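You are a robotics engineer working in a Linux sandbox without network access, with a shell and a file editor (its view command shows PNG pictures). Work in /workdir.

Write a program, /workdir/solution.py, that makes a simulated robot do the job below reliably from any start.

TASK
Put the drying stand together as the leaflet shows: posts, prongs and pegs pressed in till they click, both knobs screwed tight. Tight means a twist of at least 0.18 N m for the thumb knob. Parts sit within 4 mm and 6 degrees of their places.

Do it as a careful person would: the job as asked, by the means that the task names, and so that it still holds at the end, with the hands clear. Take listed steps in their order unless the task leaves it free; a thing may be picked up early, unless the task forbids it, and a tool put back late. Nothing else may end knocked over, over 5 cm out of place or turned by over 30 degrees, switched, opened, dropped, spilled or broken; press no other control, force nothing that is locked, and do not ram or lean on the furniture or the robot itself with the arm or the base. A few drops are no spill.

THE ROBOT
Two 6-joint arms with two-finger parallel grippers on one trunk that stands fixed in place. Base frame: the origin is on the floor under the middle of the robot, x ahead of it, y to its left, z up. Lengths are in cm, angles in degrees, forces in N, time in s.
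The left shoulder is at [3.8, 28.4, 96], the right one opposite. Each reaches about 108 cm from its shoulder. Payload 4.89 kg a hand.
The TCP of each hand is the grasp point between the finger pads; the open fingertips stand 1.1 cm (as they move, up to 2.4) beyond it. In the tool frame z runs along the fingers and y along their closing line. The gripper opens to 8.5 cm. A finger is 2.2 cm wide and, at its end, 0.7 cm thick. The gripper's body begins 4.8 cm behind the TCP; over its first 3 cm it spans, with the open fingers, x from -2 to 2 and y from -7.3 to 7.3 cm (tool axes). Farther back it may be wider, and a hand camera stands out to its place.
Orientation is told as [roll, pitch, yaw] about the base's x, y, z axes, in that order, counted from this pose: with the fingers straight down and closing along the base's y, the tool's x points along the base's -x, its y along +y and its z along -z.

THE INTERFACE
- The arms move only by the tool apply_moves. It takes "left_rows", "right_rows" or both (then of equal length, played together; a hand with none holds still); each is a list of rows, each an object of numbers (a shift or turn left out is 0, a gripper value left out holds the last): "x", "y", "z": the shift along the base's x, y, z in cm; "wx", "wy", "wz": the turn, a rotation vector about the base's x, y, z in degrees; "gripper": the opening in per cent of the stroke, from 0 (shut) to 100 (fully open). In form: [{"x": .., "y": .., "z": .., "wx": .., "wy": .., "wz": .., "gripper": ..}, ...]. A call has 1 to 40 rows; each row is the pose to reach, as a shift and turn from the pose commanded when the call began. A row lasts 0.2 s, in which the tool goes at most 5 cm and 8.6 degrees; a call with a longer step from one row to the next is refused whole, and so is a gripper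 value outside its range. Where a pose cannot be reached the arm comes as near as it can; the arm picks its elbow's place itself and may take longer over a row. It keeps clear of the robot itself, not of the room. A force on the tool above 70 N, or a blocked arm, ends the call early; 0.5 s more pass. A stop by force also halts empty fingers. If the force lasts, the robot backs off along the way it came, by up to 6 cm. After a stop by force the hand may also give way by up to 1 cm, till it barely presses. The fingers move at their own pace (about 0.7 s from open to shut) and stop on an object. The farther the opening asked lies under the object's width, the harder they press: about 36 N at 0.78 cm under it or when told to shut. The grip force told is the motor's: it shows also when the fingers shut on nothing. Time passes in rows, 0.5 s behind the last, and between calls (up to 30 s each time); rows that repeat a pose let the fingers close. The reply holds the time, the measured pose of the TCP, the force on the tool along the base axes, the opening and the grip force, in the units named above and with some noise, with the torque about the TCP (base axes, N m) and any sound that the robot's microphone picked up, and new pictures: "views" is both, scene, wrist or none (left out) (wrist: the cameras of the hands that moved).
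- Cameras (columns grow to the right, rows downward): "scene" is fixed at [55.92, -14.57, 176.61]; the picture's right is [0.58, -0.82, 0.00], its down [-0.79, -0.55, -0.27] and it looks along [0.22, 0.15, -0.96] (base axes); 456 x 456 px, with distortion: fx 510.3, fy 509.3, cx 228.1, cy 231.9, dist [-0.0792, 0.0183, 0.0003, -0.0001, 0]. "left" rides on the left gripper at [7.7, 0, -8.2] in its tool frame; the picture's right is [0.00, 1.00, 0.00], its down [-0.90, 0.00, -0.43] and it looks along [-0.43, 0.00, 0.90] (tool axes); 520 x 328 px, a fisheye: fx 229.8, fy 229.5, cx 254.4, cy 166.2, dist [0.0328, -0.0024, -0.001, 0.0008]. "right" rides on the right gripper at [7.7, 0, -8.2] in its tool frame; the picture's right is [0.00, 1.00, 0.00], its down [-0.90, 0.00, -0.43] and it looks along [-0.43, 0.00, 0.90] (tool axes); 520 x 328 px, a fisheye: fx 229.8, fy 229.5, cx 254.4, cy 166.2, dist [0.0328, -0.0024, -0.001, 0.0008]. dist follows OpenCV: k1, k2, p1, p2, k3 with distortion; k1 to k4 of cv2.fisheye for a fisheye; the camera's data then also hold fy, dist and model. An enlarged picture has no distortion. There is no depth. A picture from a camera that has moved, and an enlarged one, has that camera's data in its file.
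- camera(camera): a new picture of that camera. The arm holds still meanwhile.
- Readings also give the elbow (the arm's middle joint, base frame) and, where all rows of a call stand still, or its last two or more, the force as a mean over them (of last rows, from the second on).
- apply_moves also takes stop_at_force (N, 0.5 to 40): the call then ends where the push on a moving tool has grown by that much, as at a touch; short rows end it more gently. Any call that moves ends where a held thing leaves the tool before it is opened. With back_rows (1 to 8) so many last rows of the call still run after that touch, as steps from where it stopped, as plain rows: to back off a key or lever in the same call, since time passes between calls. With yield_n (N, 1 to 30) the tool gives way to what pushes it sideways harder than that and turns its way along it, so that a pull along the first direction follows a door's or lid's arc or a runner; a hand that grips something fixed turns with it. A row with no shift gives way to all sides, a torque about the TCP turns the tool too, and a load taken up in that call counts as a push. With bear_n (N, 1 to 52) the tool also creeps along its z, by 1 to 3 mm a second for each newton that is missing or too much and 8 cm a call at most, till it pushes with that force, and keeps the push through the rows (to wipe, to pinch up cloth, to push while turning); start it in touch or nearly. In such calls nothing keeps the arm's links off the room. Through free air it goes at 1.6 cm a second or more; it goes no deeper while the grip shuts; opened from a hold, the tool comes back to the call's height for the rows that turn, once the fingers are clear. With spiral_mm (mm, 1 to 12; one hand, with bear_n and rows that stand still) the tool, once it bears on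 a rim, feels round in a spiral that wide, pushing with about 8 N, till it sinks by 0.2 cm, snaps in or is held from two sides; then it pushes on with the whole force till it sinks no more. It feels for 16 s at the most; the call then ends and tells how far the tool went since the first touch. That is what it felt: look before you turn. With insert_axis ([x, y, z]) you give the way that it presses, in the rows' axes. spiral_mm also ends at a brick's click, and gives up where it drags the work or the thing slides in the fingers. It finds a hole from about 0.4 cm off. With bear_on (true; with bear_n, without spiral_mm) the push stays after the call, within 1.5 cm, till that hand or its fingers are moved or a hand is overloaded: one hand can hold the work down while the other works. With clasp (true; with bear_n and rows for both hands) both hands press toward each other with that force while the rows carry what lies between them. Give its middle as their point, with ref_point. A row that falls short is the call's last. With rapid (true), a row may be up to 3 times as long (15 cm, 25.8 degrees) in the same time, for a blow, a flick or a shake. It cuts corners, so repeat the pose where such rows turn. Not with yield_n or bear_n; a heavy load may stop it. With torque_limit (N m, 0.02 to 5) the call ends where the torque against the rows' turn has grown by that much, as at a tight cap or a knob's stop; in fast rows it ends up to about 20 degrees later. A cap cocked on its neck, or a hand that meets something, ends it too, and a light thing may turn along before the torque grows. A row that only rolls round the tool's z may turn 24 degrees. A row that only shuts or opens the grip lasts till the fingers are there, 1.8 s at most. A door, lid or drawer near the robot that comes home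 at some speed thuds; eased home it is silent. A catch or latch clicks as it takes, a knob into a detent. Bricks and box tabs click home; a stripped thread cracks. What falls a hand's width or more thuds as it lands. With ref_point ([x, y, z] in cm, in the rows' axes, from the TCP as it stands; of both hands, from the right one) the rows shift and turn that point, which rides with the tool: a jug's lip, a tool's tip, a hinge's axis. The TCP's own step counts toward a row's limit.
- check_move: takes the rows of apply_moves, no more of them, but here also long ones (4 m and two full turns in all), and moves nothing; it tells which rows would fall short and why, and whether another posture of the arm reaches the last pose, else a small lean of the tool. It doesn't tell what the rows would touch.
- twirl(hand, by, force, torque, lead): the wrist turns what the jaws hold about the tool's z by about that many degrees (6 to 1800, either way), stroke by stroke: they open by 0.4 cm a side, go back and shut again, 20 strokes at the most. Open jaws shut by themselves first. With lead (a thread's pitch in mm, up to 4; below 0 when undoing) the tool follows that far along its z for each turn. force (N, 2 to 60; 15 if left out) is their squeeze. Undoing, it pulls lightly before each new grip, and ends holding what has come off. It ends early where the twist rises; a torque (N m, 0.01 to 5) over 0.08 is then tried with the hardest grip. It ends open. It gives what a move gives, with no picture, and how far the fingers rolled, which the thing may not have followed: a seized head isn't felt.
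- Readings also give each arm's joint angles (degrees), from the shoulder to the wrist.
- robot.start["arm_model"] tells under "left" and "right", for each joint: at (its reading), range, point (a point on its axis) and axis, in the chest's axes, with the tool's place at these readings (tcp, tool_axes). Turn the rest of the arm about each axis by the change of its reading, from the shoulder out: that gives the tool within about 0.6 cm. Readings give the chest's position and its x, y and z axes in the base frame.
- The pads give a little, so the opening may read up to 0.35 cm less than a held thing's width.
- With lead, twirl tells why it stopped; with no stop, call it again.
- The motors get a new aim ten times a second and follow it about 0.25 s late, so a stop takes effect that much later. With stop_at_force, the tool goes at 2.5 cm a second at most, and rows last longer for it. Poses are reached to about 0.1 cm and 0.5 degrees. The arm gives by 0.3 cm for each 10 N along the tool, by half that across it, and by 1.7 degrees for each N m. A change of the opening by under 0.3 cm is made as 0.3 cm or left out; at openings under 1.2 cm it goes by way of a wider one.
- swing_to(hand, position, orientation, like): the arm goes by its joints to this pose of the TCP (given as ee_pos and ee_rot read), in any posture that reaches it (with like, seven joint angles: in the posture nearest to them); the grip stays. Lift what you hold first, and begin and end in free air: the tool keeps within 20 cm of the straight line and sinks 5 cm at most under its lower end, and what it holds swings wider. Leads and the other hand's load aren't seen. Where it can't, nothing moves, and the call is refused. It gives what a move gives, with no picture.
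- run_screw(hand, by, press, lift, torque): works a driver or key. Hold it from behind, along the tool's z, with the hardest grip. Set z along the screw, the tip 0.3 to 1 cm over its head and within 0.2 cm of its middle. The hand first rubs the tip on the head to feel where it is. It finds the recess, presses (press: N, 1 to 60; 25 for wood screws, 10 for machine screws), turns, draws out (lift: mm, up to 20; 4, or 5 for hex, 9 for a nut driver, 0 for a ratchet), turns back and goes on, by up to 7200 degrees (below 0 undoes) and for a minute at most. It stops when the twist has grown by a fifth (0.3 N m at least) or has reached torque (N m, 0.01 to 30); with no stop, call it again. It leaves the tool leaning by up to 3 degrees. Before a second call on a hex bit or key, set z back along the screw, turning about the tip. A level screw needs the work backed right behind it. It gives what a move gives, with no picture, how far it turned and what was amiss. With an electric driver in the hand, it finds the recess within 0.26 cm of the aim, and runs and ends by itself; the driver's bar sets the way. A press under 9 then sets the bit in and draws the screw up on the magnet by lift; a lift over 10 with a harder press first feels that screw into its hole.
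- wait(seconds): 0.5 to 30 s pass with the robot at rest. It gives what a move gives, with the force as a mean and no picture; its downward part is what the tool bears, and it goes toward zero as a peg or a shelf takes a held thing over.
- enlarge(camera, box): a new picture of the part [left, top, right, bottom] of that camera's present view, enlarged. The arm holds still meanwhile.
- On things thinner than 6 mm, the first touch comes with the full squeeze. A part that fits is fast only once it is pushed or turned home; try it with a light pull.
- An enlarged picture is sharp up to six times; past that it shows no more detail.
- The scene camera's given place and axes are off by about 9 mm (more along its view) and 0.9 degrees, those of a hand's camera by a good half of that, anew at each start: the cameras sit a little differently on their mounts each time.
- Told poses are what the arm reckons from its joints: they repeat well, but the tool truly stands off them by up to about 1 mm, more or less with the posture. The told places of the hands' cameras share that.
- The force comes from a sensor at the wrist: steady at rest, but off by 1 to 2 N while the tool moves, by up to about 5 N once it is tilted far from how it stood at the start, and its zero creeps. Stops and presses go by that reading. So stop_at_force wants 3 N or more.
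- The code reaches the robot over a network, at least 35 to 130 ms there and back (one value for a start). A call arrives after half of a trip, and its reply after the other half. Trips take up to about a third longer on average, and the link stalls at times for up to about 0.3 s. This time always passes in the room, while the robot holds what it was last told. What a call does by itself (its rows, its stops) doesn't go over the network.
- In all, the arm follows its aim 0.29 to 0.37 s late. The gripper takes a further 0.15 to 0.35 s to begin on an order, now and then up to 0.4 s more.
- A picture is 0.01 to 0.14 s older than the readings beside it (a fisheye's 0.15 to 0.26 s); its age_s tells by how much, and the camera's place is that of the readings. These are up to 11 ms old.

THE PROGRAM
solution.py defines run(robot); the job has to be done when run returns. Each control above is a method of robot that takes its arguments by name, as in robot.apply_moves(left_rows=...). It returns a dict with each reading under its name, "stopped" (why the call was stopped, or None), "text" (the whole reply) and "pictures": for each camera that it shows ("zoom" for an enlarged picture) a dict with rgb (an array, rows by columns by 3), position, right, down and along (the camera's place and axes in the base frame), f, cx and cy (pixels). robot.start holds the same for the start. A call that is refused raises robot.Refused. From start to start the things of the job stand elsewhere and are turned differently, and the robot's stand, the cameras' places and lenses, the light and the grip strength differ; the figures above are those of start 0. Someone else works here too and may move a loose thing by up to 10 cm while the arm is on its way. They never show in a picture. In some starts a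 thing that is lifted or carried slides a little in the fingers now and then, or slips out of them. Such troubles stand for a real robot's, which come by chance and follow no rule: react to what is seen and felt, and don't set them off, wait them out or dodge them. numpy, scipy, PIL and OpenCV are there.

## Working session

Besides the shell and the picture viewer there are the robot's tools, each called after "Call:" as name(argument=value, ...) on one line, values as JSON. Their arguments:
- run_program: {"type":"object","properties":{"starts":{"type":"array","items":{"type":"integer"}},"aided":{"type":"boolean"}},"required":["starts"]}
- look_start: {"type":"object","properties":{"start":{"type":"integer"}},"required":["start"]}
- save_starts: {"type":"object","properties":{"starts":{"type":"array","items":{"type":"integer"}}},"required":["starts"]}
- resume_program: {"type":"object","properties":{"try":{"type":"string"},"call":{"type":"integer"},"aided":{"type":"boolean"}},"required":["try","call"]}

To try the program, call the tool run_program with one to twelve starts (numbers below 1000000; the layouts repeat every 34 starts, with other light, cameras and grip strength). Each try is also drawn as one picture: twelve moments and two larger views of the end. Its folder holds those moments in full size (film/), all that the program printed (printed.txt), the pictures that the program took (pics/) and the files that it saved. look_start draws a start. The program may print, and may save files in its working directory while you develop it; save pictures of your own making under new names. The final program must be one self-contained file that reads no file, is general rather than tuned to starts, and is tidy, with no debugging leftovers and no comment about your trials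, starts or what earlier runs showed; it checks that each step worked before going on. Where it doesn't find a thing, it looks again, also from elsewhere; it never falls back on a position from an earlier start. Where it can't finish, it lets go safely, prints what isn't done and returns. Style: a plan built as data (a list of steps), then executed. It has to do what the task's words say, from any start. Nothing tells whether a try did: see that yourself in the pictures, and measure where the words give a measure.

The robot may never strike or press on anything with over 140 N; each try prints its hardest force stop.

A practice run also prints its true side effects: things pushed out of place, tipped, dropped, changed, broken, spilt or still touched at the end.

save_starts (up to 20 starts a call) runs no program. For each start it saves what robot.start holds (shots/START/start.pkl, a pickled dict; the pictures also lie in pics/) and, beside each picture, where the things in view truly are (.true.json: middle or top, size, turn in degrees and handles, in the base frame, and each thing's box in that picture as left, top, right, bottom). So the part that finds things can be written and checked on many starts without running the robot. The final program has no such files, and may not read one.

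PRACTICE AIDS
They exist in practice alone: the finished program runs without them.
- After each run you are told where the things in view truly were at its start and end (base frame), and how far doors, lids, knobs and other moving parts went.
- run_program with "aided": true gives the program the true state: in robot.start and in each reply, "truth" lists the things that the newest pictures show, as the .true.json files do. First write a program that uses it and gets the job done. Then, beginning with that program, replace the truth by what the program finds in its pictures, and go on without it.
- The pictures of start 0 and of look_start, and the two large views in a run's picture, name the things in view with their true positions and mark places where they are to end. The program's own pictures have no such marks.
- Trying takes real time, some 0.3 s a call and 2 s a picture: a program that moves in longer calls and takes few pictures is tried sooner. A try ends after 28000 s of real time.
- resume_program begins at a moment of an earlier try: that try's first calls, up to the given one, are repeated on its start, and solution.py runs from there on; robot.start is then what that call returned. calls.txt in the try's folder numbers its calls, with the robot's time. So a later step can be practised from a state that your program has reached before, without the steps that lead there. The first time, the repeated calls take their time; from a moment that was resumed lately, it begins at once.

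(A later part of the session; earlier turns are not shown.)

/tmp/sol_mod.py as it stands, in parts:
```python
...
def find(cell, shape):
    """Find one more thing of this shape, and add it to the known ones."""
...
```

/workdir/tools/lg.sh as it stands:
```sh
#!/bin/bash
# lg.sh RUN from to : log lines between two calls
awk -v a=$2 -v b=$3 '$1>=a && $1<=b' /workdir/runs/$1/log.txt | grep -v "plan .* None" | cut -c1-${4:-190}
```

Call:
run_program(starts=[68,73,75,76,78,79,82,84,86,87,89,91], aided=true)

```text
start 68: the program ran to its end; ended at 4219 s after 1866 calls; force stops 0; side effects: none; picture: runs/023_start68/film.png
truly, at the start (base frame, cm): drying stand base middle [81.4, 21.4, 76.1], turned -91.0 degrees; cloth rail middle [76.2, -16.5, 76.4], turned -90.0 degrees; chopstick holder middle [82.3, -2.0, 79.2], turned 1.0 degrees; wooden post middle [87.7, -4.0, 84.3], turned -90.0 degrees; thumb knob middle [70.6, -14.7, 75.0], turned -93.0 degrees; wooden post middle [87.7, -9.0, 84.3], turned -90.0 degrees; thumb knob middle [80.2, -14.7, 75.8], turned 178.0 degrees; bottle prong middle [87.7, -14.0, 82.6], turned 180.0 degrees; bottle prong middle [87.7, -19.0, 82.6], turned -180.0 degrees; glass peg middle [87.7, -24.0, 79.8], turned -180.0 degrees; glass peg middle [87.7, -29.0, 79.8], turned -180.0 degrees; parts board middle [82.5, -16.5, 75.3], turned -90.0 degrees
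truly, at the end (base frame, cm): drying stand base middle [81.4, 21.4, 76.1], turned -91.0 degrees; cloth rail middle [76.2, -16.5, 76.4], turned -90.0 degrees; chopstick holder middle [82.3, -2.0, 79.2], turned 1.0 degrees; wooden post middle [85.8, 9.4, 84.3], turned 179.0 degrees; thumb knob middle [70.6, -14.7, 75.0], turned -93.0 degrees; wooden post middle [89.5, 34.0, 75.0], turned -92.0 degrees; thumb knob middle [80.2, -14.7, 75.8], turned 178.0 degrees; bottle prong middle [78.5, 35.2, 83.4], turned -143.0 degrees; bottle prong middle [78.4, 28.4, 83.4], turned -151.0 degrees; glass peg middle [87.6, -19.0, 79.8], turned -176.0 degrees; glass peg middle [78.4, 21.6, 80.6], turned -170.0 degrees
po1:219 !po2*:187 pr1:81 pr2:47 pe1:44 !pe2*:1622 !hor*:1988
['193:the post does not go in', '250:dropped', '301:no way to take the post to its place', '355:no way to take the post to its place', '410:no way to take the post to its place', '613:dropped', '1043:the peg is nowhere to be seen', '1644:the peg is nowhere to be seen'] wall 7161 cpu 806

start 73: the program ran to its end; ended at 844 s after 386 calls; force stops 0; side effects: none; picture: runs/023_start73/film.png
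truly, at the start (base frame, cm): drying stand base middle [80.5, 26.5, 76.1], turned -173.0 degrees; cloth rail middle [76.2, -11.5, 76.4], turned -90.0 degrees; chopstick holder middle [81.3, -1.5, 79.2], turned 180.0 degrees; wooden post middle [87.7, 1.0, 84.3], turned -90.0 degrees; thumb knob middle [69.3, -20.9, 75.0], turned 28.0 degrees; wooden post middle [87.7, -4.0, 84.3], turned -90.0 degrees; thumb knob middle [68.5, -8.7, 75.0], turned 163.0 degrees; bottle prong middle [87.7, -9.0, 82.6], turned 180.0 degrees; bottle prong middle [87.7, -14.0, 82.6], turned 180.0 degrees; glass peg middle [87.7, -19.0, 79.8], turned 180.0 degrees; glass peg middle [87.7, -24.0, 79.8], turned 180.0 degrees; parts board middle [82.5, -11.5, 75.3], turned -90.0 degrees; yellow t-shirt middle [98.5, -40.8, 77.2], its own corners (two of the hem, then the upper outer ends) [[97.9, -32.9, 74.1], [98.8, -40.2, 74.1], [88.6, -45.7, 74.1], [106.1, -35.4, 74.1]], the middle of its top edge [96.1, -49.2, 74.5], 20% lying open
truly, at the end (base frame, cm): drying stand base middle [80.5, 26.5, 76.1], turned -173.0 degrees; cloth rail middle [76.2, -11.5, 76.4], turned -90.0 degrees; chopstick holder middle [67.0, 27.8, 81.8], turned -161.0 degrees; wooden post middle [91.6, 24.3, 78.3], turned -179.0 degrees; thumb knob middle [69.3, -20.9, 75.0], turned 28.0 degrees; wooden post middle [69.1, 20.5, 84.3], turned -172.0 degrees; thumb knob middle [68.5, -8.7, 75.0], turned 163.0 degrees; bottle prong middle [93.8, 31.2, 83.4], turned -153.0 degrees; bottle prong middle [87.0, 30.4, 83.4], turned -153.0 degrees; glass peg middle [80.3, 29.5, 80.6], turned -153.0 degrees; glass peg middle [73.6, 28.6, 80.7], turned -16.0 degrees
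po1:168 !po2*:221 pr1:86 pr2:43 pe1:52 pe2*:192 hor:48
['200:dropped', '270:no way to take the post to its place', '339:no way to take the post to its place', '394:no way to take the post to its place', '624:dropped'] wall 1534 cpu 129

start 75: the program ran to its end; ended at 2065 s after 856 calls; force stops 0; side effects: none; picture: runs/023_start75/film.png
truly, at the start (base frame, cm): drying stand base middle [79.9, 13.9, 76.1], turned -176.0 degrees; cloth rail middle [76.2, -21.5, 76.4], turned -90.0 degrees; chopstick holder middle [81.3, -11.5, 79.2], turned 180.0 degrees; wooden post middle [87.7, -9.0, 84.3], turned -90.0 degrees; thumb knob middle [64.4, -23.0, 75.0], turned -5.0 degrees; wooden post middle [87.7, -14.0, 84.3], turned -90.0 degrees; thumb knob middle [81.7, -33.5, 75.8], turned 180.0 degrees; bottle prong middle [87.7, -19.0, 82.6], turned 180.0 degrees; bottle prong middle [87.7, -24.0, 82.6], turned 180.0 degrees; glass peg middle [87.7, -29.0, 79.8], turned 180.0 degrees; glass peg middle [87.7, -34.0, 79.8], turned 180.0 degrees; parts board middle [82.5, -21.5, 75.3], turned -90.0 degrees; yellow t-shirt middle [98.5, -50.8, 77.2], its own corners (two of the hem, then the upper outer ends) [[97.9, -42.9, 74.1], [98.8, -50.2, 74.1], [88.6, -55.7, 74.1], [106.1, -45.4, 74.1]], the middle of its top edge [96.1, -59.2, 74.5], 20% lying open
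truly, at the end (base frame, cm): drying stand base middle [79.9, 13.9, 76.1], turned -176.0 degrees; cloth rail middle [77.6, -21.2, 76.4], turned -83.0 degrees; chopstick holder middle [82.0, 2.6, 76.7], turned 122.0 degrees; wooden post middle [68.2, 8.5, 84.3], turned -176.0 degrees; thumb knob middle [64.4, -23.0, 75.0], turned -5.0 degrees; wooden post middle [91.7, 10.8, 78.3], turned -45.0 degrees; thumb knob middle [81.8, -33.5, 75.8], turned 179.0 degrees; bottle prong middle [102.3, 5.8, 74.8], turned 177.0 degrees; bottle prong middle [93.4, 17.8, 83.4], turned -156.0 degrees; glass peg middle [91.5, -0.4, 74.8], turned 4.0 degrees; glass peg middle [87.7, -34.0, 79.8], turned 180.0 degrees
po1:181 !po2*:173 pr1*:179 !pr2*:199 !pe1*:390 !pe2:345 !hor*:486
['213:dropped', '263:no way to take the post to its place', '311:no way to take the post to its place', '359:no way to take the post to its place', '440:dropped', '558:no way to take the prong to its place', '625:no way to take the prong to its place', '690:no way to take the prong to its place'] wall 3652 cpu 468

start 76: the program ran to its end; ended at 969 s after 494 calls; force stops 0; side effects: dry knob1 is still touched; picture: runs/023_start76/film.png
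truly, at the start (base frame, cm): drying stand base middle [83.2, 25.5, 76.1], turned -91.0 degrees; cloth rail middle [75.3, -23.3, 76.1], turned -93.0 degrees; chopstick holder middle [82.4, -2.5, 79.2], turned 79.0 degrees; wooden post middle [87.7, 1.0, 84.3], turned -90.0 degrees; thumb knob middle [83.3, -13.5, 75.8], turned -65.0 degrees; wooden post middle [87.7, -4.0, 84.3], turned -90.0 degrees; thumb knob middle [81.7, -23.5, 75.8], turned 180.0 degrees; bottle prong middle [87.7, -9.0, 82.6], turned 180.0 degrees; bottle prong middle [87.7, -14.0, 82.6], turned 180.0 degrees; glass peg middle [87.7, -19.0, 79.8], turned 180.0 degrees; glass peg middle [87.7, -24.0, 79.8], turned 180.0 degrees; parts board middle [82.5, -11.5, 75.3], turned -90.0 degrees
truly, at the end (base frame, cm): drying stand base middle [83.3, 25.4, 76.1], turned -91.0 degrees; cloth rail middle [88.0, 25.5, 92.4], turned -91.0 degrees; chopstick holder middle [82.4, -2.5, 79.2], turned 79.0 degrees; wooden post middle [87.8, 13.4, 84.3], turned -1.0 degrees; thumb knob middle [87.8, 13.4, 94.7], turned -92.0 degrees; wooden post middle [88.0, 37.4, 84.3], turned -91.0 degrees; thumb knob middle [88.4, 37.2, 97.8], turned -62.0 degrees; bottle prong middle [87.7, -9.0, 82.6], turned 180.0 degrees; bottle prong middle [87.7, -14.0, 82.6], turned 180.0 degrees; glass peg middle [87.7, -19.0, 79.8], turned 180.0 degrees; glass peg middle [87.7, -24.0, 79.8], turned 180.0 degrees; tea towel middle [99.6, 53.2, 75.7], its own corners [[103.4, 66.0, 74.1], [100.6, 56.7, 74.1], [88.6, 44.0, 74.1], [109.9, 47.6, 74.1]], 30% lying open; drying stand leaflet middle [110.5, 15.0, 87.3], turned -91.0 degrees
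(o['centre']), 22, AROUND)
                      ~~~~^^
  File "solution.py", line 2302, in _odd
    return ['%s%s y%d t%d' % (o['name'].split()[-1], o['centre'], o['yaw'], o['tilt']) for o in REC.truth or [] if o['tilt'] > 8 and 'leaflet' not in o['name']]
                                                                                                                   ~^^^^^^^^
KeyError: 'tilt'

['438:the knob does not catch its thread', '614:dropped', '672:the fingers have missed the knob', '712:the knob is not where it was', '963:the knob does not catch its thread', '964:the knob cannot be brought to its place with this ', '966:the knob cannot be brought to its place with this ', '967:the knob cannot be brought to its place with this '] wall 1874 cpu 58

start 78: the program ran to its end; ended at 2971 s after 1276 calls; force stops 0; side effects: none; picture: runs/023_start78/film.png
truly, at the start (base frame, cm): drying stand base middle [87.8, 14.2, 76.1], turned -90.0 degrees; cloth rail middle [75.1, -21.7, 75.0], turned 102.0 degrees; chopstick holder middle [86.3, -11.5, 79.2], turned 180.0 degrees; wooden post middle [92.7, -9.0, 84.3], turned -90.0 degrees; thumb knob middle [83.1, -20.9, 75.8], turned -107.0 degrees; wooden post middle [92.7, -14.0, 84.3], turned -90.0 degrees; thumb knob middle [84.0, -34.6, 75.8], turned -91.0 degrees; bottle prong middle [92.7, -19.0, 82.6], turned 180.0 degrees; bottle prong middle [92.7, -24.0, 82.6], turned 180.0 degrees; glass peg middle [92.7, -29.0, 79.8], turned 180.0 degrees; glass peg middle [92.7, -34.0, 79.8], turned 180.0 degrees; parts board middle [87.5, -21.5, 75.3], turned -90.0 degrees; yellow t-shirt middle [103.5, -50.8, 77.2], its own corners (two of the hem, then the upper outer ends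) [[102.9, -42.9, 74.1], [103.8, -50.2, 74.1], [93.6, -55.7, 74.1], [111.1, -45.4, 74.1]], the middle of its top edge [101.1, -59.2, 74.5], 20% lying open
truly, at the end (base frame, cm): drying stand base middle [87.5, 15.5, 76.1], turned -89.0 degrees; cloth rail middle [75.1, -21.6, 74.6], turned 101.0 degrees; chopstick holder middle [89.6, -8.0, 79.2], turned 176.0 degrees; wooden post middle [98.1, -10.8, 84.3], turned -97.0 degrees; thumb knob middle [86.2, -17.1, 75.8], turned -108.0 degrees; wooden post middle [92.1, -13.6, 75.7], turned 20.0 degrees; thumb knob middle [86.1, -26.9, 75.8], turned 75.0 degrees; bottle prong middle [84.4, 22.5, 83.4], turned 175.0 degrees; bottle prong middle [84.3, 29.3, 83.4], turned -149.0 degrees; glass peg middle [101.6, -12.4, 74.8], turned -166.0 degrees; glass peg middle [90.5, -26.9, 75.6], turned -18.0 degrees; parts board middle [90.1, -20.8, 75.3], turned -97.0 degrees; drying stand leaflet middle [116.5, 3.1, 87.3], turned -101.0 degrees; yellow t-shirt middle [103.5, -50.8, 77.2], its own corners (two of the hem, then the upper outer ends) [[102.9, -42.9, 74.1], [103.8, -50.2, 74.1], [93.6, -55.7, 74.1], [111.1, -45.4, 74.1]], the middle of its top edge [101.1, -59.2, 74.5], 20% lying open
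(o['centre']), 22, AROUND)
                      ~~~~^^
  File "solution.py", line 2302, in _odd
    return ['%s%s y%d t%d' % (o['name'].split()[-1], o['centre'], o['yaw'], o['tilt']) for o in REC.truth or [] if o['tilt'] > 8 and 'leaflet' not in o['name']]
                                                                                                                   ~^^^^^^^^
KeyError: 'tilt'

['147:dropped', '476:no way to take the post to its place', '565:no way to take the post to its place', '1013:the post is nowhere to be seen', '1201:no way to take the post to its place', '1257:no way to take the post to its place', '1315:no way to take the post to its place', '1371:no way to take the post to its place'] wall 4856 cpu 606

start 79: the program ran to its end; ended at 1254 s after 528 calls; force stops 0; side effects: dry knob0 is still touched; picture: runs/023_start79/film.png
truly, at the start (base frame, cm): drying stand base middle [81.4, 15.9, 76.1], turned -93.0 degrees; cloth rail middle [76.2, -21.5, 76.4], turned -90.0 degrees; chopstick holder middle [81.3, -11.5, 79.2], turned 180.0 degrees; wooden post middle [87.7, -9.0, 84.3], turned -90.0 degrees; thumb knob middle [80.7, -18.2, 75.8], turned 175.0 degrees; wooden post middle [87.7, -14.0, 84.3], turned -90.0 degrees; thumb knob middle [69.1, -23.4, 75.0], turned -44.0 degrees; bottle prong middle [87.7, -19.0, 82.6], turned 180.0 degrees; bottle prong middle [87.7, -24.0, 82.6], turned 180.0 degrees; glass peg middle [87.7, -29.0, 79.8], turned 180.0 degrees; glass peg middle [87.7, -34.0, 79.8], turned 180.0 degrees; parts board middle [82.5, -21.5, 75.3], turned -90.0 degrees; yellow t-shirt middle [98.5, -50.8, 77.2], its own corners (two of the hem, then the upper outer ends) [[97.9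, -42.9, 74.1], [98.8, -50.2, 74.1], [88.6, -55.7, 74.1], [106.1, -45.4, 74.1]], the middle of its top edge [96.1, -59.2, 74.5], 20% lying open
truly, at the end (base frame, cm): drying stand base middle [81.4, 15.9, 76.1], turned -93.0 degrees; cloth rail middle [85.9, 15.7, 92.4], turned -93.0 degrees; chopstick holder middle [81.3, -11.5, 79.2], turned -180.0 degrees; wooden post middle [86.6, 27.7, 84.3], turned -92.0 degrees; thumb knob middle [41.9, 47.0, 106.2], turned 0.0 degrees; wooden post middle [85.4, 3.7, 84.3], turned 177.0 degrees; thumb knob middle [85.4, 3.7, 94.7], turned -43.0 degrees; bottle prong middle [78.7, 23.1, 83.4], turned -153.0 degrees; bottle prong middle [79.1, 29.9, 83.4], turned -153.0 degrees; glass peg middle [83.5, -7.3, 75.5], turned 174.0 degrees; glass peg middle [78.4, 16.3, 80.6], turned -153.0 degrees
po1:212 po2:63 ral:59 kn1:109 !kn2*:213 pr1:98 pr2:48 pe1*:118 !pe2:151 hor*:130
['483:dropped', '552:no way to take the knob to its place', '614:no way to take the knob to its place', '661:the part has slipped out of the fingers', '848:dropped', '945:no way to take the peg to its place', '995:no way to take the peg to its place', '1046:no way to take the peg to its place'] wall 2733 cpu 292

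start 82: the program ran to its end; ended at 1232 s after 587 calls; force stops 0; side effects: none; picture: runs/023_start82/film.png
truly, at the start (base frame, cm): drying stand base middle [75.3, 34.5, 76.1], turned -69.0 degrees; cloth rail middle [76.2, -1.5, 76.4], turned -90.0 degrees; chopstick holder middle [81.3, 8.5, 79.2], turned 180.0 degrees; wooden post middle [87.7, 11.0, 84.3], turned -90.0 degrees; thumb knob middle [68.9, 0.7, 75.0], turned -92.0 degrees; wooden post middle [87.7, 6.0, 84.3], turned -90.0 degrees; thumb knob middle [81.7, -13.5, 75.8], turned 180.0 degrees; bottle prong middle [87.7, 1.0, 82.6], turned 180.0 degrees; bottle prong middle [87.7, -4.0, 82.6], turned 180.0 degrees; glass peg middle [87.7, -9.0, 79.8], turned 180.0 degrees; glass peg middle [87.7, -14.0, 79.8], turned 180.0 degrees
truly, at the end (base frame, cm): drying stand base middle [75.3, 34.5, 76.1], turned -69.0 degrees; cloth rail middle [76.1, -1.5, 76.4], turned -90.0 degrees; chopstick holder middle [77.1, 21.1, 81.8], turned -173.0 degrees; wooden post middle [83.8, 24.9, 84.3], turned 20.0 degrees; thumb knob middle [68.9, 0.7, 75.0], turned -92.0 degrees; wooden post middle [68.0, -16.5, 74.9], turned 90.0 degrees; thumb knob middle [81.7, -13.5, 75.8], turned 180.0 degrees; bottle prong middle [67.7, 46.3, 83.4], turned -139.0 degrees; bottle prong middle [70.0, 40.0, 83.4], turned -71.0 degrees; glass peg middle [79.7, -2.1, 75.6], turned -151.0 degrees; glass peg middle [72.4, 33.6, 80.7], turned -150.0 degrees
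po1:170 !po2*:340 pr1:49 pr2*:197 pe1:52 !pe2*:288 hor:40
['194:dropped', '325:the base is not where it was', '439:the post does not go in', '515:the post does not go in', '625:dropped', '881:dropped', '1032:the peg does not go in', '1086:the peg does not go in'] wall 2202 cpu 117

start 84: the program ran to its end; ended at 1212 s after 544 calls; force stops 0; side effects: none; picture: runs/023_start84/film.png
truly, at the start (base frame, cm): drying stand base middle [79.1, 24.9, 76.1], turned -87.0 degrees; cloth rail middle [76.2, -11.5, 76.4], turned -90.0 degrees; chopstick holder middle [81.3, -1.5, 79.2], turned 180.0 degrees; wooden post middle [87.7, 1.0, 84.3], turned -90.0 degrees; thumb knob middle [70.0, -8.6, 75.0], turned 105.0 degrees; wooden post middle [87.7, -4.0, 84.3], turned -90.0 degrees; thumb knob middle [68.8, -18.9, 75.0], turned 52.0 degrees; bottle prong middle [87.7, -9.0, 82.6], turned 180.0 degrees; bottle prong middle [87.7, -14.0, 82.6], turned 180.0 degrees; glass peg middle [87.7, -19.0, 79.8], turned 180.0 degrees; glass peg middle [87.7, -24.0, 79.8], turned 180.0 degrees
truly, at the end (base frame, cm): drying stand base middle [79.1, 24.9, 76.1], turned -87.0 degrees; cloth rail middle [76.1, -11.7, 76.4], turned -89.0 degrees; chopstick holder middle [79.3, 5.3, 79.0], turned -169.0 degrees; wooden post middle [84.2, 13.1, 84.3], turned -177.0 degrees; thumb knob middle [70.0, -8.6, 75.0], turned 105.0 degrees; wooden post middle [88.5, 32.0, 74.9], turned 91.0 degrees; thumb knob middle [68.8, -18.9, 75.0], turned 52.0 degrees; bottle prong middle [75.5, 38.5, 83.4], turned -147.0 degrees; bottle prong middle [75.8, 31.7, 83.4], turned -150.0 degrees; glass peg middle [76.3, 18.1, 80.7], turned 9.0 degrees; glass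 peg middle [76.1, 25.0, 80.6], turned -168.0 degrees
po1*:475 !po2*:182 pr1:83 pr2:47 pe1:50 pe2*:298 hor*:46
['150:dropped', '321:the post does not go in', '398:the post does not go in', '499:dropped', '554:no way to take the post to its place', '607:no way to take the post to its place', '661:no way to take the post to its place', '882:dropped'] wall 2183 cpu 165

start 86: the program ran to its end; ended at 3101 s after 1338 calls; force stops 0; side effects: none; picture: runs/023_start86/film.png
truly, at the start (base frame, cm): drying stand base middle [79.3, 27.7, 76.1], turned 89.0 degrees; cloth rail middle [76.2, -11.5, 76.4], turned -90.0 degrees; chopstick holder middle [81.3, -1.5, 79.2], turned 180.0 degrees; wooden post middle [87.7, 1.0, 84.3], turned -90.0 degrees; thumb knob middle [82.8, -9.0, 75.8], turned 16.0 degrees; wooden post middle [87.7, -4.0, 84.3], turned -90.0 degrees; thumb knob middle [69.2, -6.2, 75.0], turned -65.0 degrees; bottle prong middle [87.7, -9.0, 82.6], turned 180.0 degrees; bottle prong middle [87.7, -14.0, 82.6], turned 180.0 degrees; glass peg middle [87.7, -19.0, 79.8], turned 180.0 degrees; glass peg middle [87.7, -24.0, 79.8], turned 180.0 degrees; yellow t-shirt middle [98.5, -40.8, 77.2], its own corners (two of the hem, then the upper outer ends) [[97.9, -32.9, 74.1], [98.8, -40.2, 74.1], [88.6, -45.7, 74.1], [106.1, -35.4, 74.1]], the middle of its top edge [96.1, -49.2, 74.5], 20% lying open; parts board middle [82.5, -11.5, 75.3], turned -90.0 degrees
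truly, at the end (base frame, cm): drying stand base middle [79.3, 27.7, 76.1], turned 89.0 degrees; cloth rail middle [76.2, -11.6, 76.4], turned -90.0 degrees; chopstick holder middle [82.4, 40.8, 81.8], turned -147.0 degrees; wooden post middle [94.3, 16.5, 74.9], turned 131.0 degrees; thumb knob middle [82.8, -9.1, 75.8], turned 16.0 degrees; wooden post middle [87.7, -4.1, 84.3], turned -90.0 degrees; thumb knob middle [69.2, -6.2, 75.0], turned -65.0 degrees; bottle prong middle [82.2, 20.6, 83.4], turned 179.0 degrees; bottle prong middle [117.5, -25.0, 74.8], turned 100.0 degrees; glass peg middle [88.7, 8.1, 74.8], turned -31.0 degrees; glass peg middle [87.7, -24.1, 79.8], turned 180.0 degrees
!po1*:505 !po2:280 !pr1*:1188 pr2:179 !pe1*:286 !pe2:329 hor*:181
['158:dropped', '398:the post does not go in', '458:the post does not go in', '509:the post does not go in', '564:the hand has not got round the post', '724:the post does not go in', '779:the post does not go in', '830:the post does not go in'] wall 5129 cpu 619

start 87: the program ran to its end; ended at 11395 s after 4816 calls; force stops 0; side effects: none; picture: runs/023_start87/film.png
truly, at the start (base frame, cm): drying stand base middle [77.2, 30.3, 76.1], turned -80.0 degrees; cloth rail middle [76.2, -6.5, 76.4], turned -90.0 degrees; chopstick holder middle [81.3, 3.5, 79.2], turned 180.0 degrees; wooden post middle [87.7, 6.0, 84.3], turned -90.0 degrees; thumb knob middle [68.9, -14.5, 75.0], turned 154.0 degrees; wooden post middle [87.7, 1.0, 84.3], turned -90.0 degrees; thumb knob middle [81.6, -20.2, 75.8], turned 101.0 degrees; bottle prong middle [87.7, -4.0, 82.6], turned 180.0 degrees; bottle prong middle [87.7, -9.0, 82.6], turned 180.0 degrees; glass peg middle [87.7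, -14.0, 79.8], turned 180.0 degrees; glass peg middle [87.7, -19.0, 79.8], turned 180.0 degrees
truly, at the end (base frame, cm): drying stand base middle [77.2, 30.3, 76.1], turned -80.0 degrees; cloth rail middle [67.4, -26.2, 76.4], turned -77.0 degrees; chopstick holder middle [69.9, -15.3, 79.2], turned -168.0 degrees; wooden post middle [75.0, -13.2, 84.3], turned -76.0 degrees; thumb knob middle [61.4, -17.3, 75.0], turned 10.0 degrees; wooden post middle [76.8, -16.4, 84.3], turned -76.0 degrees; thumb knob middle [75.7, -38.3, 75.8], turned 114.0 degrees; bottle prong middle [78.0, -21.3, 82.6], turned -169.0 degrees; bottle prong middle [79.2, -26.1, 82.6], turned -175.0 degrees; glass peg middle [80.3, -31.0, 79.8], turned -177.0 degrees; glass peg middle [81.4, -36.0, 79.8], turned 169.0 degrees
!po1:1448 !po2*:2064 !pr1*:1244 !pr2*:1946 !pe1:1929 !pe2*:1855 !hor:837
['862:the post is not where it was', '1020:the board is nowhere to be seen', '1237:the board is nowhere to be seen', '1451:the board is nowhere to be seen', '1802:the rail is nowhere to be seen', '2105:the rail is nowhere to be seen', '2854:no way to take the post to its place', '3535:no way to take the post to its place'] wall 17418 cpu 2536

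start 89: the program ran to its end; ended at 1304 s after 652 calls; force stops 0; side effects: none; picture: runs/023_start89/film.png
truly, at the start (base frame, cm): drying stand base middle [83.5, 30.0, 76.1], turned -90.0 degrees; cloth rail middle [76.2, -6.5, 76.4], turned -90.0 degrees; chopstick holder middle [82.1, 8.3, 79.2], turned -85.0 degrees; wooden post middle [87.7, 6.0, 84.3], turned -90.0 degrees; thumb knob middle [71.2, -7.4, 75.0], turned -104.0 degrees; wooden post middle [87.7, 1.0, 84.3], turned -90.0 degrees; thumb knob middle [65.5, -6.7, 75.0], turned 25.0 degrees; bottle prong middle [87.7, -4.0, 82.6], turned 180.0 degrees; bottle prong middle [87.7, -9.0, 82.6], turned 180.0 degrees; glass peg middle [87.7, -14.0, 79.8], turned 180.0 degrees; glass peg middle [87.7, -19.0, 79.8], turned 180.0 degrees
truly, at the end (base frame, cm): drying stand base middle [83.6, 30.0, 76.1], turned -90.0 degrees; cloth rail middle [88.2, 30.0, 92.4], turned 91.0 degrees; chopstick holder middle [62.8, 59.8, 76.7], turned 101.0 degrees; wooden post middle [88.3, 18.0, 84.3], turned 0.0 degrees; thumb knob middle [88.1, 42.0, 94.7], turned 16.0 degrees; wooden post middle [88.1, 42.0, 84.3], turned -90.0 degrees; thumb knob middle [88.3, 18.0, 94.7], turned 127.0 degrees; bottle prong middle [80.5, 43.8, 83.4], turned -149.0 degrees; bottle prong middle [80.5, 37.0, 83.4], turned -149.0 degrees; glass peg middle [80.6, 30.1, 80.7], turned -11.0 degrees; glass peg middle [80.6, 23.4, 80.6], turned -160.0 degrees
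po1:336 po2*:306 ral:43 kn1:94 kn2*:145 pr1:47 pr2:46 pe1*:129 pe2:43 !hor*:57
['208:the board is not where it was', '359:dropped', '444:no way to take the post to its place', '807:dropped', '1045:dropped', '1225:dropped', '1242:the holder keeps sliding in the fingers', '1248:the holder keeps sliding in the fingers'] wall 2424 cpu 167

start 91: the program ran to its end; ended at 946 s after 442 calls; force stops 0; side effects: none; picture: runs/023_start91/film.png
truly, at the start (base frame, cm): drying stand base middle [81.0, 23.4, 76.1], turned -85.0 degrees; cloth rail middle [70.0, -9.9, 75.0], turned 103.0 degrees; chopstick holder middle [81.3, -1.5, 79.2], turned 180.0 degrees; wooden post middle [87.7, 1.0, 84.3], turned -90.0 degrees; thumb knob middle [79.9, -13.1, 75.8], turned -15.0 degrees; wooden post middle [87.7, -4.0, 84.3], turned -90.0 degrees; thumb knob middle [71.4, -27.8, 75.0], turned 6.0 degrees; bottle prong middle [87.7, -9.0, 82.6], turned 180.0 degrees; bottle prong middle [87.7, -14.0, 82.6], turned 180.0 degrees; glass peg middle [87.7, -19.0, 79.8], turned 180.0 degrees; glass peg middle [87.7, -24.0, 79.8], turned 180.0 degrees; parts board middle [82.5, -11.5, 75.3], turned -90.0 degrees
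truly, at the end (base frame, cm): drying stand base middle [81.0, 23.4, 76.1], turned -85.0 degrees; cloth rail middle [70.0, -9.9, 75.0], turned 103.0 degrees; chopstick holder middle [81.3, -1.5, 79.2], turned 180.0 degrees; wooden post middle [90.2, -2.4, 77.7], turned -164.0 degrees; thumb knob middle [79.9, -13.1, 75.8], turned -15.0 degrees; wooden post middle [97.4, 13.6, 74.9], turned -33.0 degrees; thumb knob middle [71.4, -27.8, 75.0], turned 6.0 degrees; bottle prong middle [87.7, -9.0, 82.6], turned 180.0 degrees; bottle prong middle [87.7, -14.0, 82.6], turned 180.0 degrees; glass peg middle [87.7, -19.0, 79.8], turned 180.0 degrees; glass peg middle [87.7, -24.0, 79.8], turned 180.0 degrees; parts board middle [82.5, -11.5, 75.3], turned -90.0 degrees; drying stand leaflet middle [111.1, 11.6, 87.3], turned -106.0 degrees; yellow t-shirt middle [98.5, -40.8, 77.2], its own corners (two of the hem, then the upper outer ends) [[97.9, -32.9, 74.1], [98.8, -40.2, 74.1], [88.6, -45.7, 74.1], [106.1, -35.4, 74.1]], the middle of its top edge [96.1, -49.2, 74.5], 20% lying open
(o['centre']), 22, AROUND)
                      ~~~~^^
  File "solution.py", line 2302, in _odd
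    return ['%s%s y%d t%d' % (o['name'].split()[-1], o['centre'], o['yaw'], o['tilt']) for o in REC.truth or [] if o['tilt'] > 8 and 'leaflet' not in o['name']]
                                                                                                                   ~^^^^^^^^
KeyError: 'tilt'

['148:dropped', '302:the post does not go in', '381:the post does not go in', '460:the post does not go in', '530:dropped', '747:the post does not go in', '823:the post does not go in', '900:the post does not go in'] wall 1682 cpu 84
```

```bash
cd /workdir
tools/lg.sh 023_start87 0 330 150 | grep -v "  gone?" | head -70
```

```text
2 t4 == post 1
5 t10  review []
5 t10   odd []
22 t51 found base(77.19,30.26,74.00 y-80.0 t0.0) T[77.2, 30.3, 76.1] z74.0 y-80 t0 q [0.27 0.25 0.33 0.77 0.77]
27 t71   board [0.44 0.43 0.61 0.59 0.65 0.14 0.13 0.56 0.01 0.01 0.02 0.00 0.00 0.00 0.88 0.64]
27 t71 found board(68.72,16.56,74.00 y89.9 t0.0) T[82.5, -6.5, 75.3] z74.0 y-90 t0 q [0.00 0.00 0.00 0.88 0.64]
33 t90  measure rail(76.18,-6.90,75.18 y89.9 t0.1) -> [0.66 rail(76.12,-6.60,75.82 y89.9 t0.7)]
33 t90 found rail(76.12,-6.60,75.82 y89.9 t0.7) T[76.2, -6.5, 76.4] z75.8 y-90 t0 q [0.26 0.54 0.66 0.66 0.66]
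39 t103  measure holder(81.26,3.35,74.75 y-0.2 t0.1) -> [0.37 holder(81.50,3.17,74.00 y-0.8 t0.0)]
45 t115  measure holder(64.84,43.27,74.65 y0.8 t0.2) -> [0.12 holder(62.72,44.70,74.00 y4.3 t0.0)]
51 t126  measure holder(64.62,35.60,74.85 y-0.2 t0.1) -> [0.11 holder(62.68,36.88,74.00 y0.2 t0.0)]
57 t137  measure holder(75.15,18.44,77.40 y0.0 t0.1) -> [0.25 holder(75.85,16.77,77.50 y-12.2 t0.0)]
63 t149  measure holder(69.58,43.56,77.56 y0.2 t0.1) -> [0.12 holder(68.79,45.34,77.50 y-3.1 t0.0)]
69 t160  measure holder(76.97,17.42,77.42 y-0.1 t0.1) -> [0.32 holder(75.45,15.35,77.45 y-6.7 t7.9)]
75 t201  measure holder(103.87,35.34,77.48 y3.4 t90.0) -> [0.62 holder(104.07,34.22,76.70 y4.2 t90.0)]
75 t201 found holder(104.07,34.22,76.70 y4.2 t90.0) T[81.3, 3.5, 79.2] z74.8 y180 t0 q [0.58 0.63 0.54 0.62 0.50]
81 t213  measure knob(68.66,-14.28,74.74 y-0.1 t0.0) -> [0.00 knob(70.15,-16.53,74.00 y2.3 t0.0)]
88 t229  measure knob(81.44,-20.41,74.72 y-0.1 t0.0) -> [0.06 knob(83.34,-23.08,74.00 y-0.5 t0.0)]
95 t244  measure knob(76.56,18.80,77.52 y-0.1 t0.0) -> [0.20 knob(77.83,17.99,77.50 y1.7 t0.0)]
101 t256  measure knob(74.61,17.21,77.53 y0.0 t0.0) -> [0.22 knob(74.74,17.35,77.50 y-3.1 t0.0)]
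107 t276  measure knob(69.20,-14.68,76.22 y-136.8 t90.0) -> [0.13 knob(66.29,-14.85,75.46 y40.5 t90.0)]
114 t291  measure knob(81.99,-19.48,76.24 y-47.4 t90.0) -> [0.14 knob(79.42,-21.94,75.46 y-48.4 t90.0)]
120 t303  measure knob(91.86,-9.60,76.25 y-48.5 t90.0) -> [0.02 knob(92.49,-12.89,75.46 y129.5 t90.0)]
127 t320  measure knob(74.63,19.54,78.95 y33.8 t90.0) -> [0.26 knob(75.13,19.44,78.96 y28.3 t90.0)]
133 t331  measure knob(79.28,17.68,78.96 y-80.2 t90.0) -> [0.19 knob(79.39,17.48,78.96 y-78.1 t90.0)]
139 t342  measure knob(77.21,13.87,78.98 y-170.0 t90.0) -> [0.16 knob(78.26,15.29,78.96 y-171.3 t90.0)]
148 t359  measure knob(75.49,-38.39,74.75 y-0.0 t0.0) -> [0.40 knob(75.60,-38.38,74.00 y0.0 t0.0)]
148 t359 found knob(75.60,-38.38,74.00 y0.0 t0.0) T[75.7, -38.3, 75.8] z74.8 y114 t0 q [0.11 0.35 0.30 0.28 0.40]
154 t371  measure knob(75.51,-38.38,74.75 y-0.0 t0.0) -> [0.78 knob(75.64,-38.34,74.87 y2.1 t1.6)]
154 t371 found knob(75.64,-38.34,74.87 y2.1 t1.6) T[75.7, -38.3, 75.8] z74.8 y114 t0 q [0.28 0.40 0.78 0.72 0.74]
161 t385   sits None 0.01 None base(77.21,30.23,74.00 y-79.9 t0.0) T[77.2, 30.3, 76.1] z74.0 y-80 t0
168 t406  measure post(68.92,-33.32,75.77 y-166.1 t90.0) -> [0.41 post(69.63,-32.49,74.90 y-167.0 t90.0)]
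168 t406 found post(69.63,-32.49,74.90 y-167.0 t90.0) T[76.8, -16.4, 84.3] z74.8 y-76 t0 q [0.69 0.55 0.66 0.41 0.28]
175 t420   sits None 0.01 None base(77.20,30.25,74.00 y-79.9 t0.0) T[77.2, 30.3, 76.1] z74.0 y-80 t0
182 t439  measure post(68.42,-32.58,75.61 y-167.0 t90.0) -> [0.72 post(64.18,-12.59,76.86 y13.0 t89.9)]
188 t451  measure post(67.94,-30.35,75.72 y-166.8 t90.0) -> [0.67 post(64.20,-12.59,76.50 y13.0 t88.6)]
194 t462  measure post(65.47,-20.23,75.80 y14.2 t90.0) -> [0.74 post(66.06,-20.77,76.79 y13.0 t89.9)]
200 t478  measure post(75.49,-14.42,74.80 y39.8 t0.1) -> [0.66 post(76.72,-16.48,74.00 y14.4 t0.0)]
200 t478 found post(76.72,-16.48,74.00 y14.4 t0.0) T[76.8, -16.4, 84.3] z74.8 y-76 t0 q [0.35 0.66 0.73 0.19 0.10]
206 t497  measure prong(78.99,-26.42,75.82 y14.9 t91.3) -> [0.06 prong(78.98,-24.18,75.00 y11.3 t91.3)]
212 t508  measure prong(83.59,-43.92,75.83 y-165.4 t91.3) -> [0.02 prong(79.25,-29.25,74.99 y14.5 t91.3)]
218 t520  measure prong(78.38,-24.05,75.84 y14.8 t91.3) -> [0.11 prong(79.76,-24.83,74.99 y12.3 t91.3)]
224 t534  measure prong(79.60,-29.31,74.80 y-0.0 t0.1) -> [0.21 prong(78.40,-27.86,74.00 y1.1 t0.0)]
230 t545  measure prong(78.79,-26.28,74.75 y-0.0 t0.0) -> [0.19 prong(78.86,-26.93,74.00 y1.7 t0.0)]
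236 t556  measure prong(80.19,-31.28,74.75 y-0.1 t0.1) -> [0.15 prong(77.88,-29.18,74.00 y-0.4 t0.0)]
245 t580  measure prong(79.23,-28.77,75.83 y5.9 t91.3) -> [0.02 prong(82.47,-41.17,74.98 y-174.8 t91.3)]
251 t591  measure prong(78.10,-23.82,75.83 y9.2 t91.4) -> [0.06 prong(79.41,-23.13,75.00 y11.6 t91.3)]
257 t605  measure prong(77.97,-29.08,74.63 y-0.0 t0.1) -> [0.22 prong(78.68,-27.20,74.00 y2.9 t0.0)]
263 t616  measure prong(77.92,-26.43,74.96 y-0.0 t0.1) -> [0.24 prong(79.05,-26.62,74.00 y-1.4 t0.0)]
273 t648  measure prong(79.05,-20.10,75.83 y-46.0 t91.4) -> [0.12 prong(80.33,-18.05,74.99 y-42.9 t91.3)]
279 t661  measure prong(88.62,14.63,75.86 y-80.7 t91.3) -> [0.64 prong(73.05,12.68,75.09 y99.9 t90.1)]
279 t661 found prong(73.05,12.68,75.09 y99.9 t90.1) T[78.0, -21.3, 82.6] z75.1 y-169 t0 q [0.34 0.34 0.64 0.12 0.04]
285 t680  measure prong(78.78,-24.93,75.69 y6.4 t91.3) -> [0.09 prong(78.59,-24.18,75.00 y10.7 t91.3)]
291 t692  measure prong(79.23,-28.77,75.83 y5.9 t91.3) -> [0.02 prong(80.11,-30.59,75.00 y5.9 t91.3)]
297 t703  measure prong(78.10,-23.82,75.83 y9.2 t91.4) -> [0.07 prong(77.78,-22.06,75.00 y12.3 t91.3)]
303 t716  measure prong(77.97,-29.08,74.63 y-0.0 t0.1) -> [0.73 prong(79.07,-26.25,74.00 y-0.9 t0.0)]
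303 t716 found prong(79.07,-26.25,74.00 y-0.9 t0.0) T[79.2, -26.1, 82.6] z75.1 y-175 t0 q [0.28 0.15 0.36 0.39 0.73]
309 t732  measure peg(81.17,-33.67,75.87 y11.0 t92.4) -> [0.10 peg(81.68,-33.22,75.04 y9.4 t92.4)]
315 t744  measure peg(83.62,-44.39,75.68 y-164.1 t92.3) -> [0.10 peg(80.91,-34.35,75.03 y17.2 t92.4)]
321 t757  measure peg(81.22,-35.94,74.91 y-0.0 t0.1) -> [0.49 peg(81.23,-36.08,74.00 y-3.6 t0.0)]
321 t757 found peg(81.23,-36.08,74.00 y-3.6 t0.0) T[81.4, -36.0, 79.8] z75.1 y169 t0 q [0.39 0.68 0.41 0.00 0.49]
327 t777  measure peg(81.28,-36.07,74.91 y-0.0 t0.1) -> [0.76 peg(81.24,-36.07,75.12 y6.4 t0.1)]
```

```bash
cd /workdir; grep -n "== knob 1" runs/023_start76/log.txt | head -2; n=$(grep "== knob 1" runs/023_start76/log.txt | head -1 | cut -d' ' -f1); tools/lg.sh 023_start76 $n $((n+115)) 170 | grep -v "gone?\|more\|plan" | head -60
```

```text
53:128 t276 == knob 1
105:216 t439 == knob 1
128 t276   sits rail(87.95,25.52,91.90 y-90.8 t0.3) 0.54 T[87.9, 25.4, 92.4] z91.8 y-91 t0 base(83.37,25.66,74.00 y-90.9 t0.0) T[83.2, 25.5, 76.1] z74.0 y-91 t0
128 t276 == knob 1
134 t289   reach left knob(83.51,-13.47,74.80 y1.3 t0.0) T[83.3, -13.5, 75.8] z74.8 y-65 t0 q [0.75 0.89] sweep 0.00
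137 t293   load a [0.68 0.67] dfoot [0.00 0.01 0.01] rot [-0.00 -0.03 0.00] knob(83.48,-13.46,77.99 y1.3 t0.3) T[83.3, -13.5, 79.0] z78.0 y-66 t0 gap 2.92
140 t298   load a [0.79 0.79] dfoot [-0.08 0.01 0.01] rot [-0.05 0.28 0.01] knob(87.78,13.65,96.83 y69.2 t0.1) T[87.6, 13.4, 97.9] z96.8 y2 t0 gap 2.92
141 t300   lined q [0.87 0.87] base(83.32,25.60,74.00 y-90.9 t0.0) sweep 180 turn [-0.03 0.05 0.09]
144 t307   down 4.00 -> -0.03 lat [-0.01 0.05] F [-0.24 0.54 -1.64]
147 t313   down 4.00 -> 0.84 lat [-0.01 0.07] F [-0.04 0.44 0.96]
149 t317    stroke 40 40 z 96.80 F [0.76 0.44 4.46] tw -0.03 gap 2.89
152 t321   fast False
157 t331   down 4.00 -> 0.87 lat [0.05 0.03] F [-0.14 0.34 1.26]
160 t337    stroke 40 40 z 96.82 F [0.46 0.64 5.06] tw -0.03 gap 2.89
163 t341   fast False
168 t351   down 4.00 -> 0.89 lat [0.00 -0.01] F [-0.14 0.14 1.36]
170 t355    stroke 40 40 z 96.82 F [0.76 0.54 5.16] tw -0.03 gap 2.89
173 t359   fast False
178 t368   down 4.00 -> 0.88 lat [-0.01 0.03] F [-0.14 0.34 1.26]
180 t373    stroke 40 40 z 96.80 F [1.16 0.84 4.76] tw -0.04 gap 2.89
183 t377   fast False
188 t387   down 4.00 -> 0.87 lat [0.01 -0.04] F [-0.34 0.34 1.66]
190 t391    stroke 40 40 z 96.81 F [0.66 0.34 3.26] tw -0.03 gap 2.89
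193 t395   fast False
198 t405   down 4.00 -> 0.87 lat [0.06 0.06] F [-0.04 0.04 1.36]
200 t409    stroke 40 40 z 96.78 F [1.06 0.54 5.36] tw -0.05 gap 2.89
203 t413   fast False
208 t423   down 4.00 -> 0.88 lat [-0.03 -0.02] F [-0.24 0.14 0.56]
210 t427    stroke 40 40 z 96.81 F [0.26 0.94 4.36] tw -0.07 gap 2.89
213 t431   fast False
216 t439 TROUBLE the knob does not catch its thread
216 t439 == knob 1
220 t442   load a [0.35 0.35] dfoot [-0.22 0.03 0.03] rot [0.05 0.63 -0.01] knob(87.81,13.77,96.83 y69.0 t0.5) T[88.0, 14.4, 97.1] z96.0 y-1 t0 gap 2.89
223 t446   lined q [0.87 0.87] base(83.33,25.60,74.00 y-90.8 t0.0) sweep 180 turn [0.18 -0.16 0.18]
226 t452   down 4.00 -> 0.88 lat [-0.03 -0.00] F [-0.25 -0.20 0.88]
229 t458   down 4.00 -> 0.78 lat [-0.02 -0.04] F [0.25 -0.30 0.98]
231 t462    stroke 40 40 z 96.81 F [0.35 0.60 3.98] tw -0.04 gap 2.89
234 t466   fast False
239 t476   down 4.00 -> 0.75 lat [0.09 -0.00] F [-0.35 0.00 0.98]
241 t480    stroke 40 40 z 96.81 F [-0.15 -0.30 4.28] tw -0.06 gap 2.89
```

```bash
cd /workdir; for s in 68 73 75 76 78 79 82 84 86 87 89 91; do grep -m1 " board \[" runs/023_start$s/log.txt | cut -c1-120; done; tools/lg.sh 023_start68 56 125 170 | grep -v "gone?\|more\|plan" | head -40
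```

```text
26 t63   board [0.13 0.57 0.71 0.90 0.88 0.87 0.80 0.75 0.85 0.64 0.80 0.77 0.98 0.98 0.97 0.95]
26 t64   board [0.11 0.55 0.70 0.83 0.93 0.93 0.89 0.86 0.83 0.69 0.87 0.92 0.96 0.98 0.98 0.97]
26 t64   board [0.11 0.62 0.70 0.81 0.89 0.91 0.84 0.87 0.89 0.71 0.94 0.88 0.98 0.99 0.98 0.94]
26 t67   board [0.12 0.70 0.61 0.81 0.91 0.89 0.88 0.84 0.80 0.72 0.90 0.93 0.96 0.98 0.97 0.92]
26 t65   board [0.11 0.70 0.72 0.88 0.93 0.95 0.88 0.83 0.83 0.48 0.90 0.73 0.71 0.83 0.66 0.73]
26 t64   board [0.12 0.63 0.83 0.85 0.90 0.89 0.86 0.81 0.91 0.69 0.79 0.92 0.68 0.95 0.94 0.97]
26 t64   board [0.09 0.67 0.87 0.87 0.95 0.95 0.93 0.91 0.76 0.74 0.86 0.86 0.96 0.97 0.95 0.94]
26 t65   board [0.80 0.61 0.79 0.85 0.88 0.86 0.87 0.88 0.80 0.80 0.83 0.98 0.98 0.99 0.98 0.96]
26 t66   board [0.77 0.45 0.48 0.61 0.55 0.56 0.54 0.05 0.05 0.14 0.09 0.01 0.00 0.00 0.00 0.00]
27 t71   board [0.44 0.43 0.61 0.59 0.65 0.14 0.13 0.56 0.01 0.01 0.02 0.00 0.00 0.00 0.88 0.64]
26 t64   board [0.80 0.34 0.57 0.52 0.53 0.43 0.50 0.06 0.09 0.26 0.04 0.03 0.00 0.00 0.00 0.00]
26 t64   board [0.08 0.47 0.80 0.85 0.81 0.79 0.77 0.70 0.81 0.72 0.87 0.91 0.98 0.98 0.95 0.97]
56 t135   reach right post(87.65,-3.87,74.80 y89.9 t0.0) T[87.7, -4.0, 84.3] z74.8 y-90 t0 q [0.77 0.82] sweep 0.00
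57 t137   grip 33.00 1.81
59 t140   load a [0.95 0.93 0.52] dfoot [0.04 -0.06 -0.00] rot [0.03 -0.05 -0.00] post(87.60,-3.92,78.03 y89.6 t0.1) T[87.7, -4.0, 87.5] z78.0 y-90 t0 gap 1.81
62 t145   load a [0.86 0.84 0.49] dfoot [0.04 0.19 -0.09] rot [-0.02 0.82 -0.01] post(85.87,9.24,79.87 y-0.9 t1.1) T[85.8, 9.3, 89.2] z79.7 y179 t0 gap 1.81
65 t150   lined q [0.85 0.61] base(81.35,21.37,74.00 y-90.7 t0.0) sweep 0.00 turn [0.10 -0.33 0.05]
68 t156   down 4.00 -> 1.75 lat [0.03 -0.02] F [-0.20 -0.36 1.50]
69 t158   down 8.00 -> 1.75 lat [0.01 -0.02] F [-0.10 -0.16 1.80]
72 t164   down 4.00 -> 3.22 lat [-0.00 0.00] F [-0.10 0.04 1.50]
75 t168   down 4.00 -> 3.22 lat [-0.01 -0.02] F [-0.30 -0.06 1.80]
78 t172   down 4.00 -> 3.22 lat [-0.01 -0.02] F [0.30 -0.06 2.00]
81 t177   down 4.00 -> 3.23 lat [0.01 0.01] F [0.00 -0.36 1.90]
84 t181   down 4.00 -> 3.20 lat [0.01 0.00] F [-0.20 0.64 1.90]
87 t186   down 4.00 -> 3.22 lat [0.02 0.02] F [0.10 0.04 1.80]
90 t190   down 4.00 -> 3.23 lat [-0.01 -0.05] F [0.10 -0.26 2.10]
91 t194 TROUBLE the post does not go in
91 t194 == post 1
95 t197   load a [0.51 0.89 0.89] dfoot [-0.00 -0.03 2.29] rot [0.04 0.22 -0.01] post(85.73,9.32,77.48 y-0.7 t0.2) T[85.8, 9.4, 86.2] z76.7 y179 t0 gap 1.81
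98 t199   load a [0.87 0.88 0.91] dfoot [0.10 0.01 0.03] rot [-0.06 -0.41 -0.03] post(85.72,9.30,79.71 y-0.7 t0.5) T[85.9, 9.4, 88.4] z78.9 y179 t0 gap 1.81
101 t203   lined q [0.90 0.65] base(81.30,21.38,74.00 y-90.6 t0.0) sweep 0.00 turn [-0.19 0.09 0.07]
104 t212   down 4.00 -> 0.91 lat [-0.02 -0.04] F [0.20 -0.45 1.20]
108 t216 !! snap None
112 t223   sits post(85.77,9.28,74.95 y-90.4 t0.2) 0.97 T[85.8, 9.4, 84.3] z74.8 y179 t0 base(81.33,21.34,74.00 y-90.7 t0.0) T[81.4, 21.4, 76.1] z74.0 y-91 t0
112 t223 == post 2
119 t240   reach left post(87.71,-9.02,74.80 y-0.1 t0.0) T[87.7, -9.0, 84.3] z74.8 y-90 t0 q [0.92 0.95] sweep 0.00
120 t242   grip 32.90 1.81
122 t245   load a [0.80 0.80 0.97] dfoot [-0.30 -0.02 0.16] rot [-0.10 1.58 0.01] post(87.93,-9.02,77.83 y-0.2 t1.4) T[87.7, -9.0, 87.5] z78.0 y-90 t0 gap 1.81
124 t251 DROPPED post 2 10
124 t251 TROUBLE dropped
124 t251 == post 2
```

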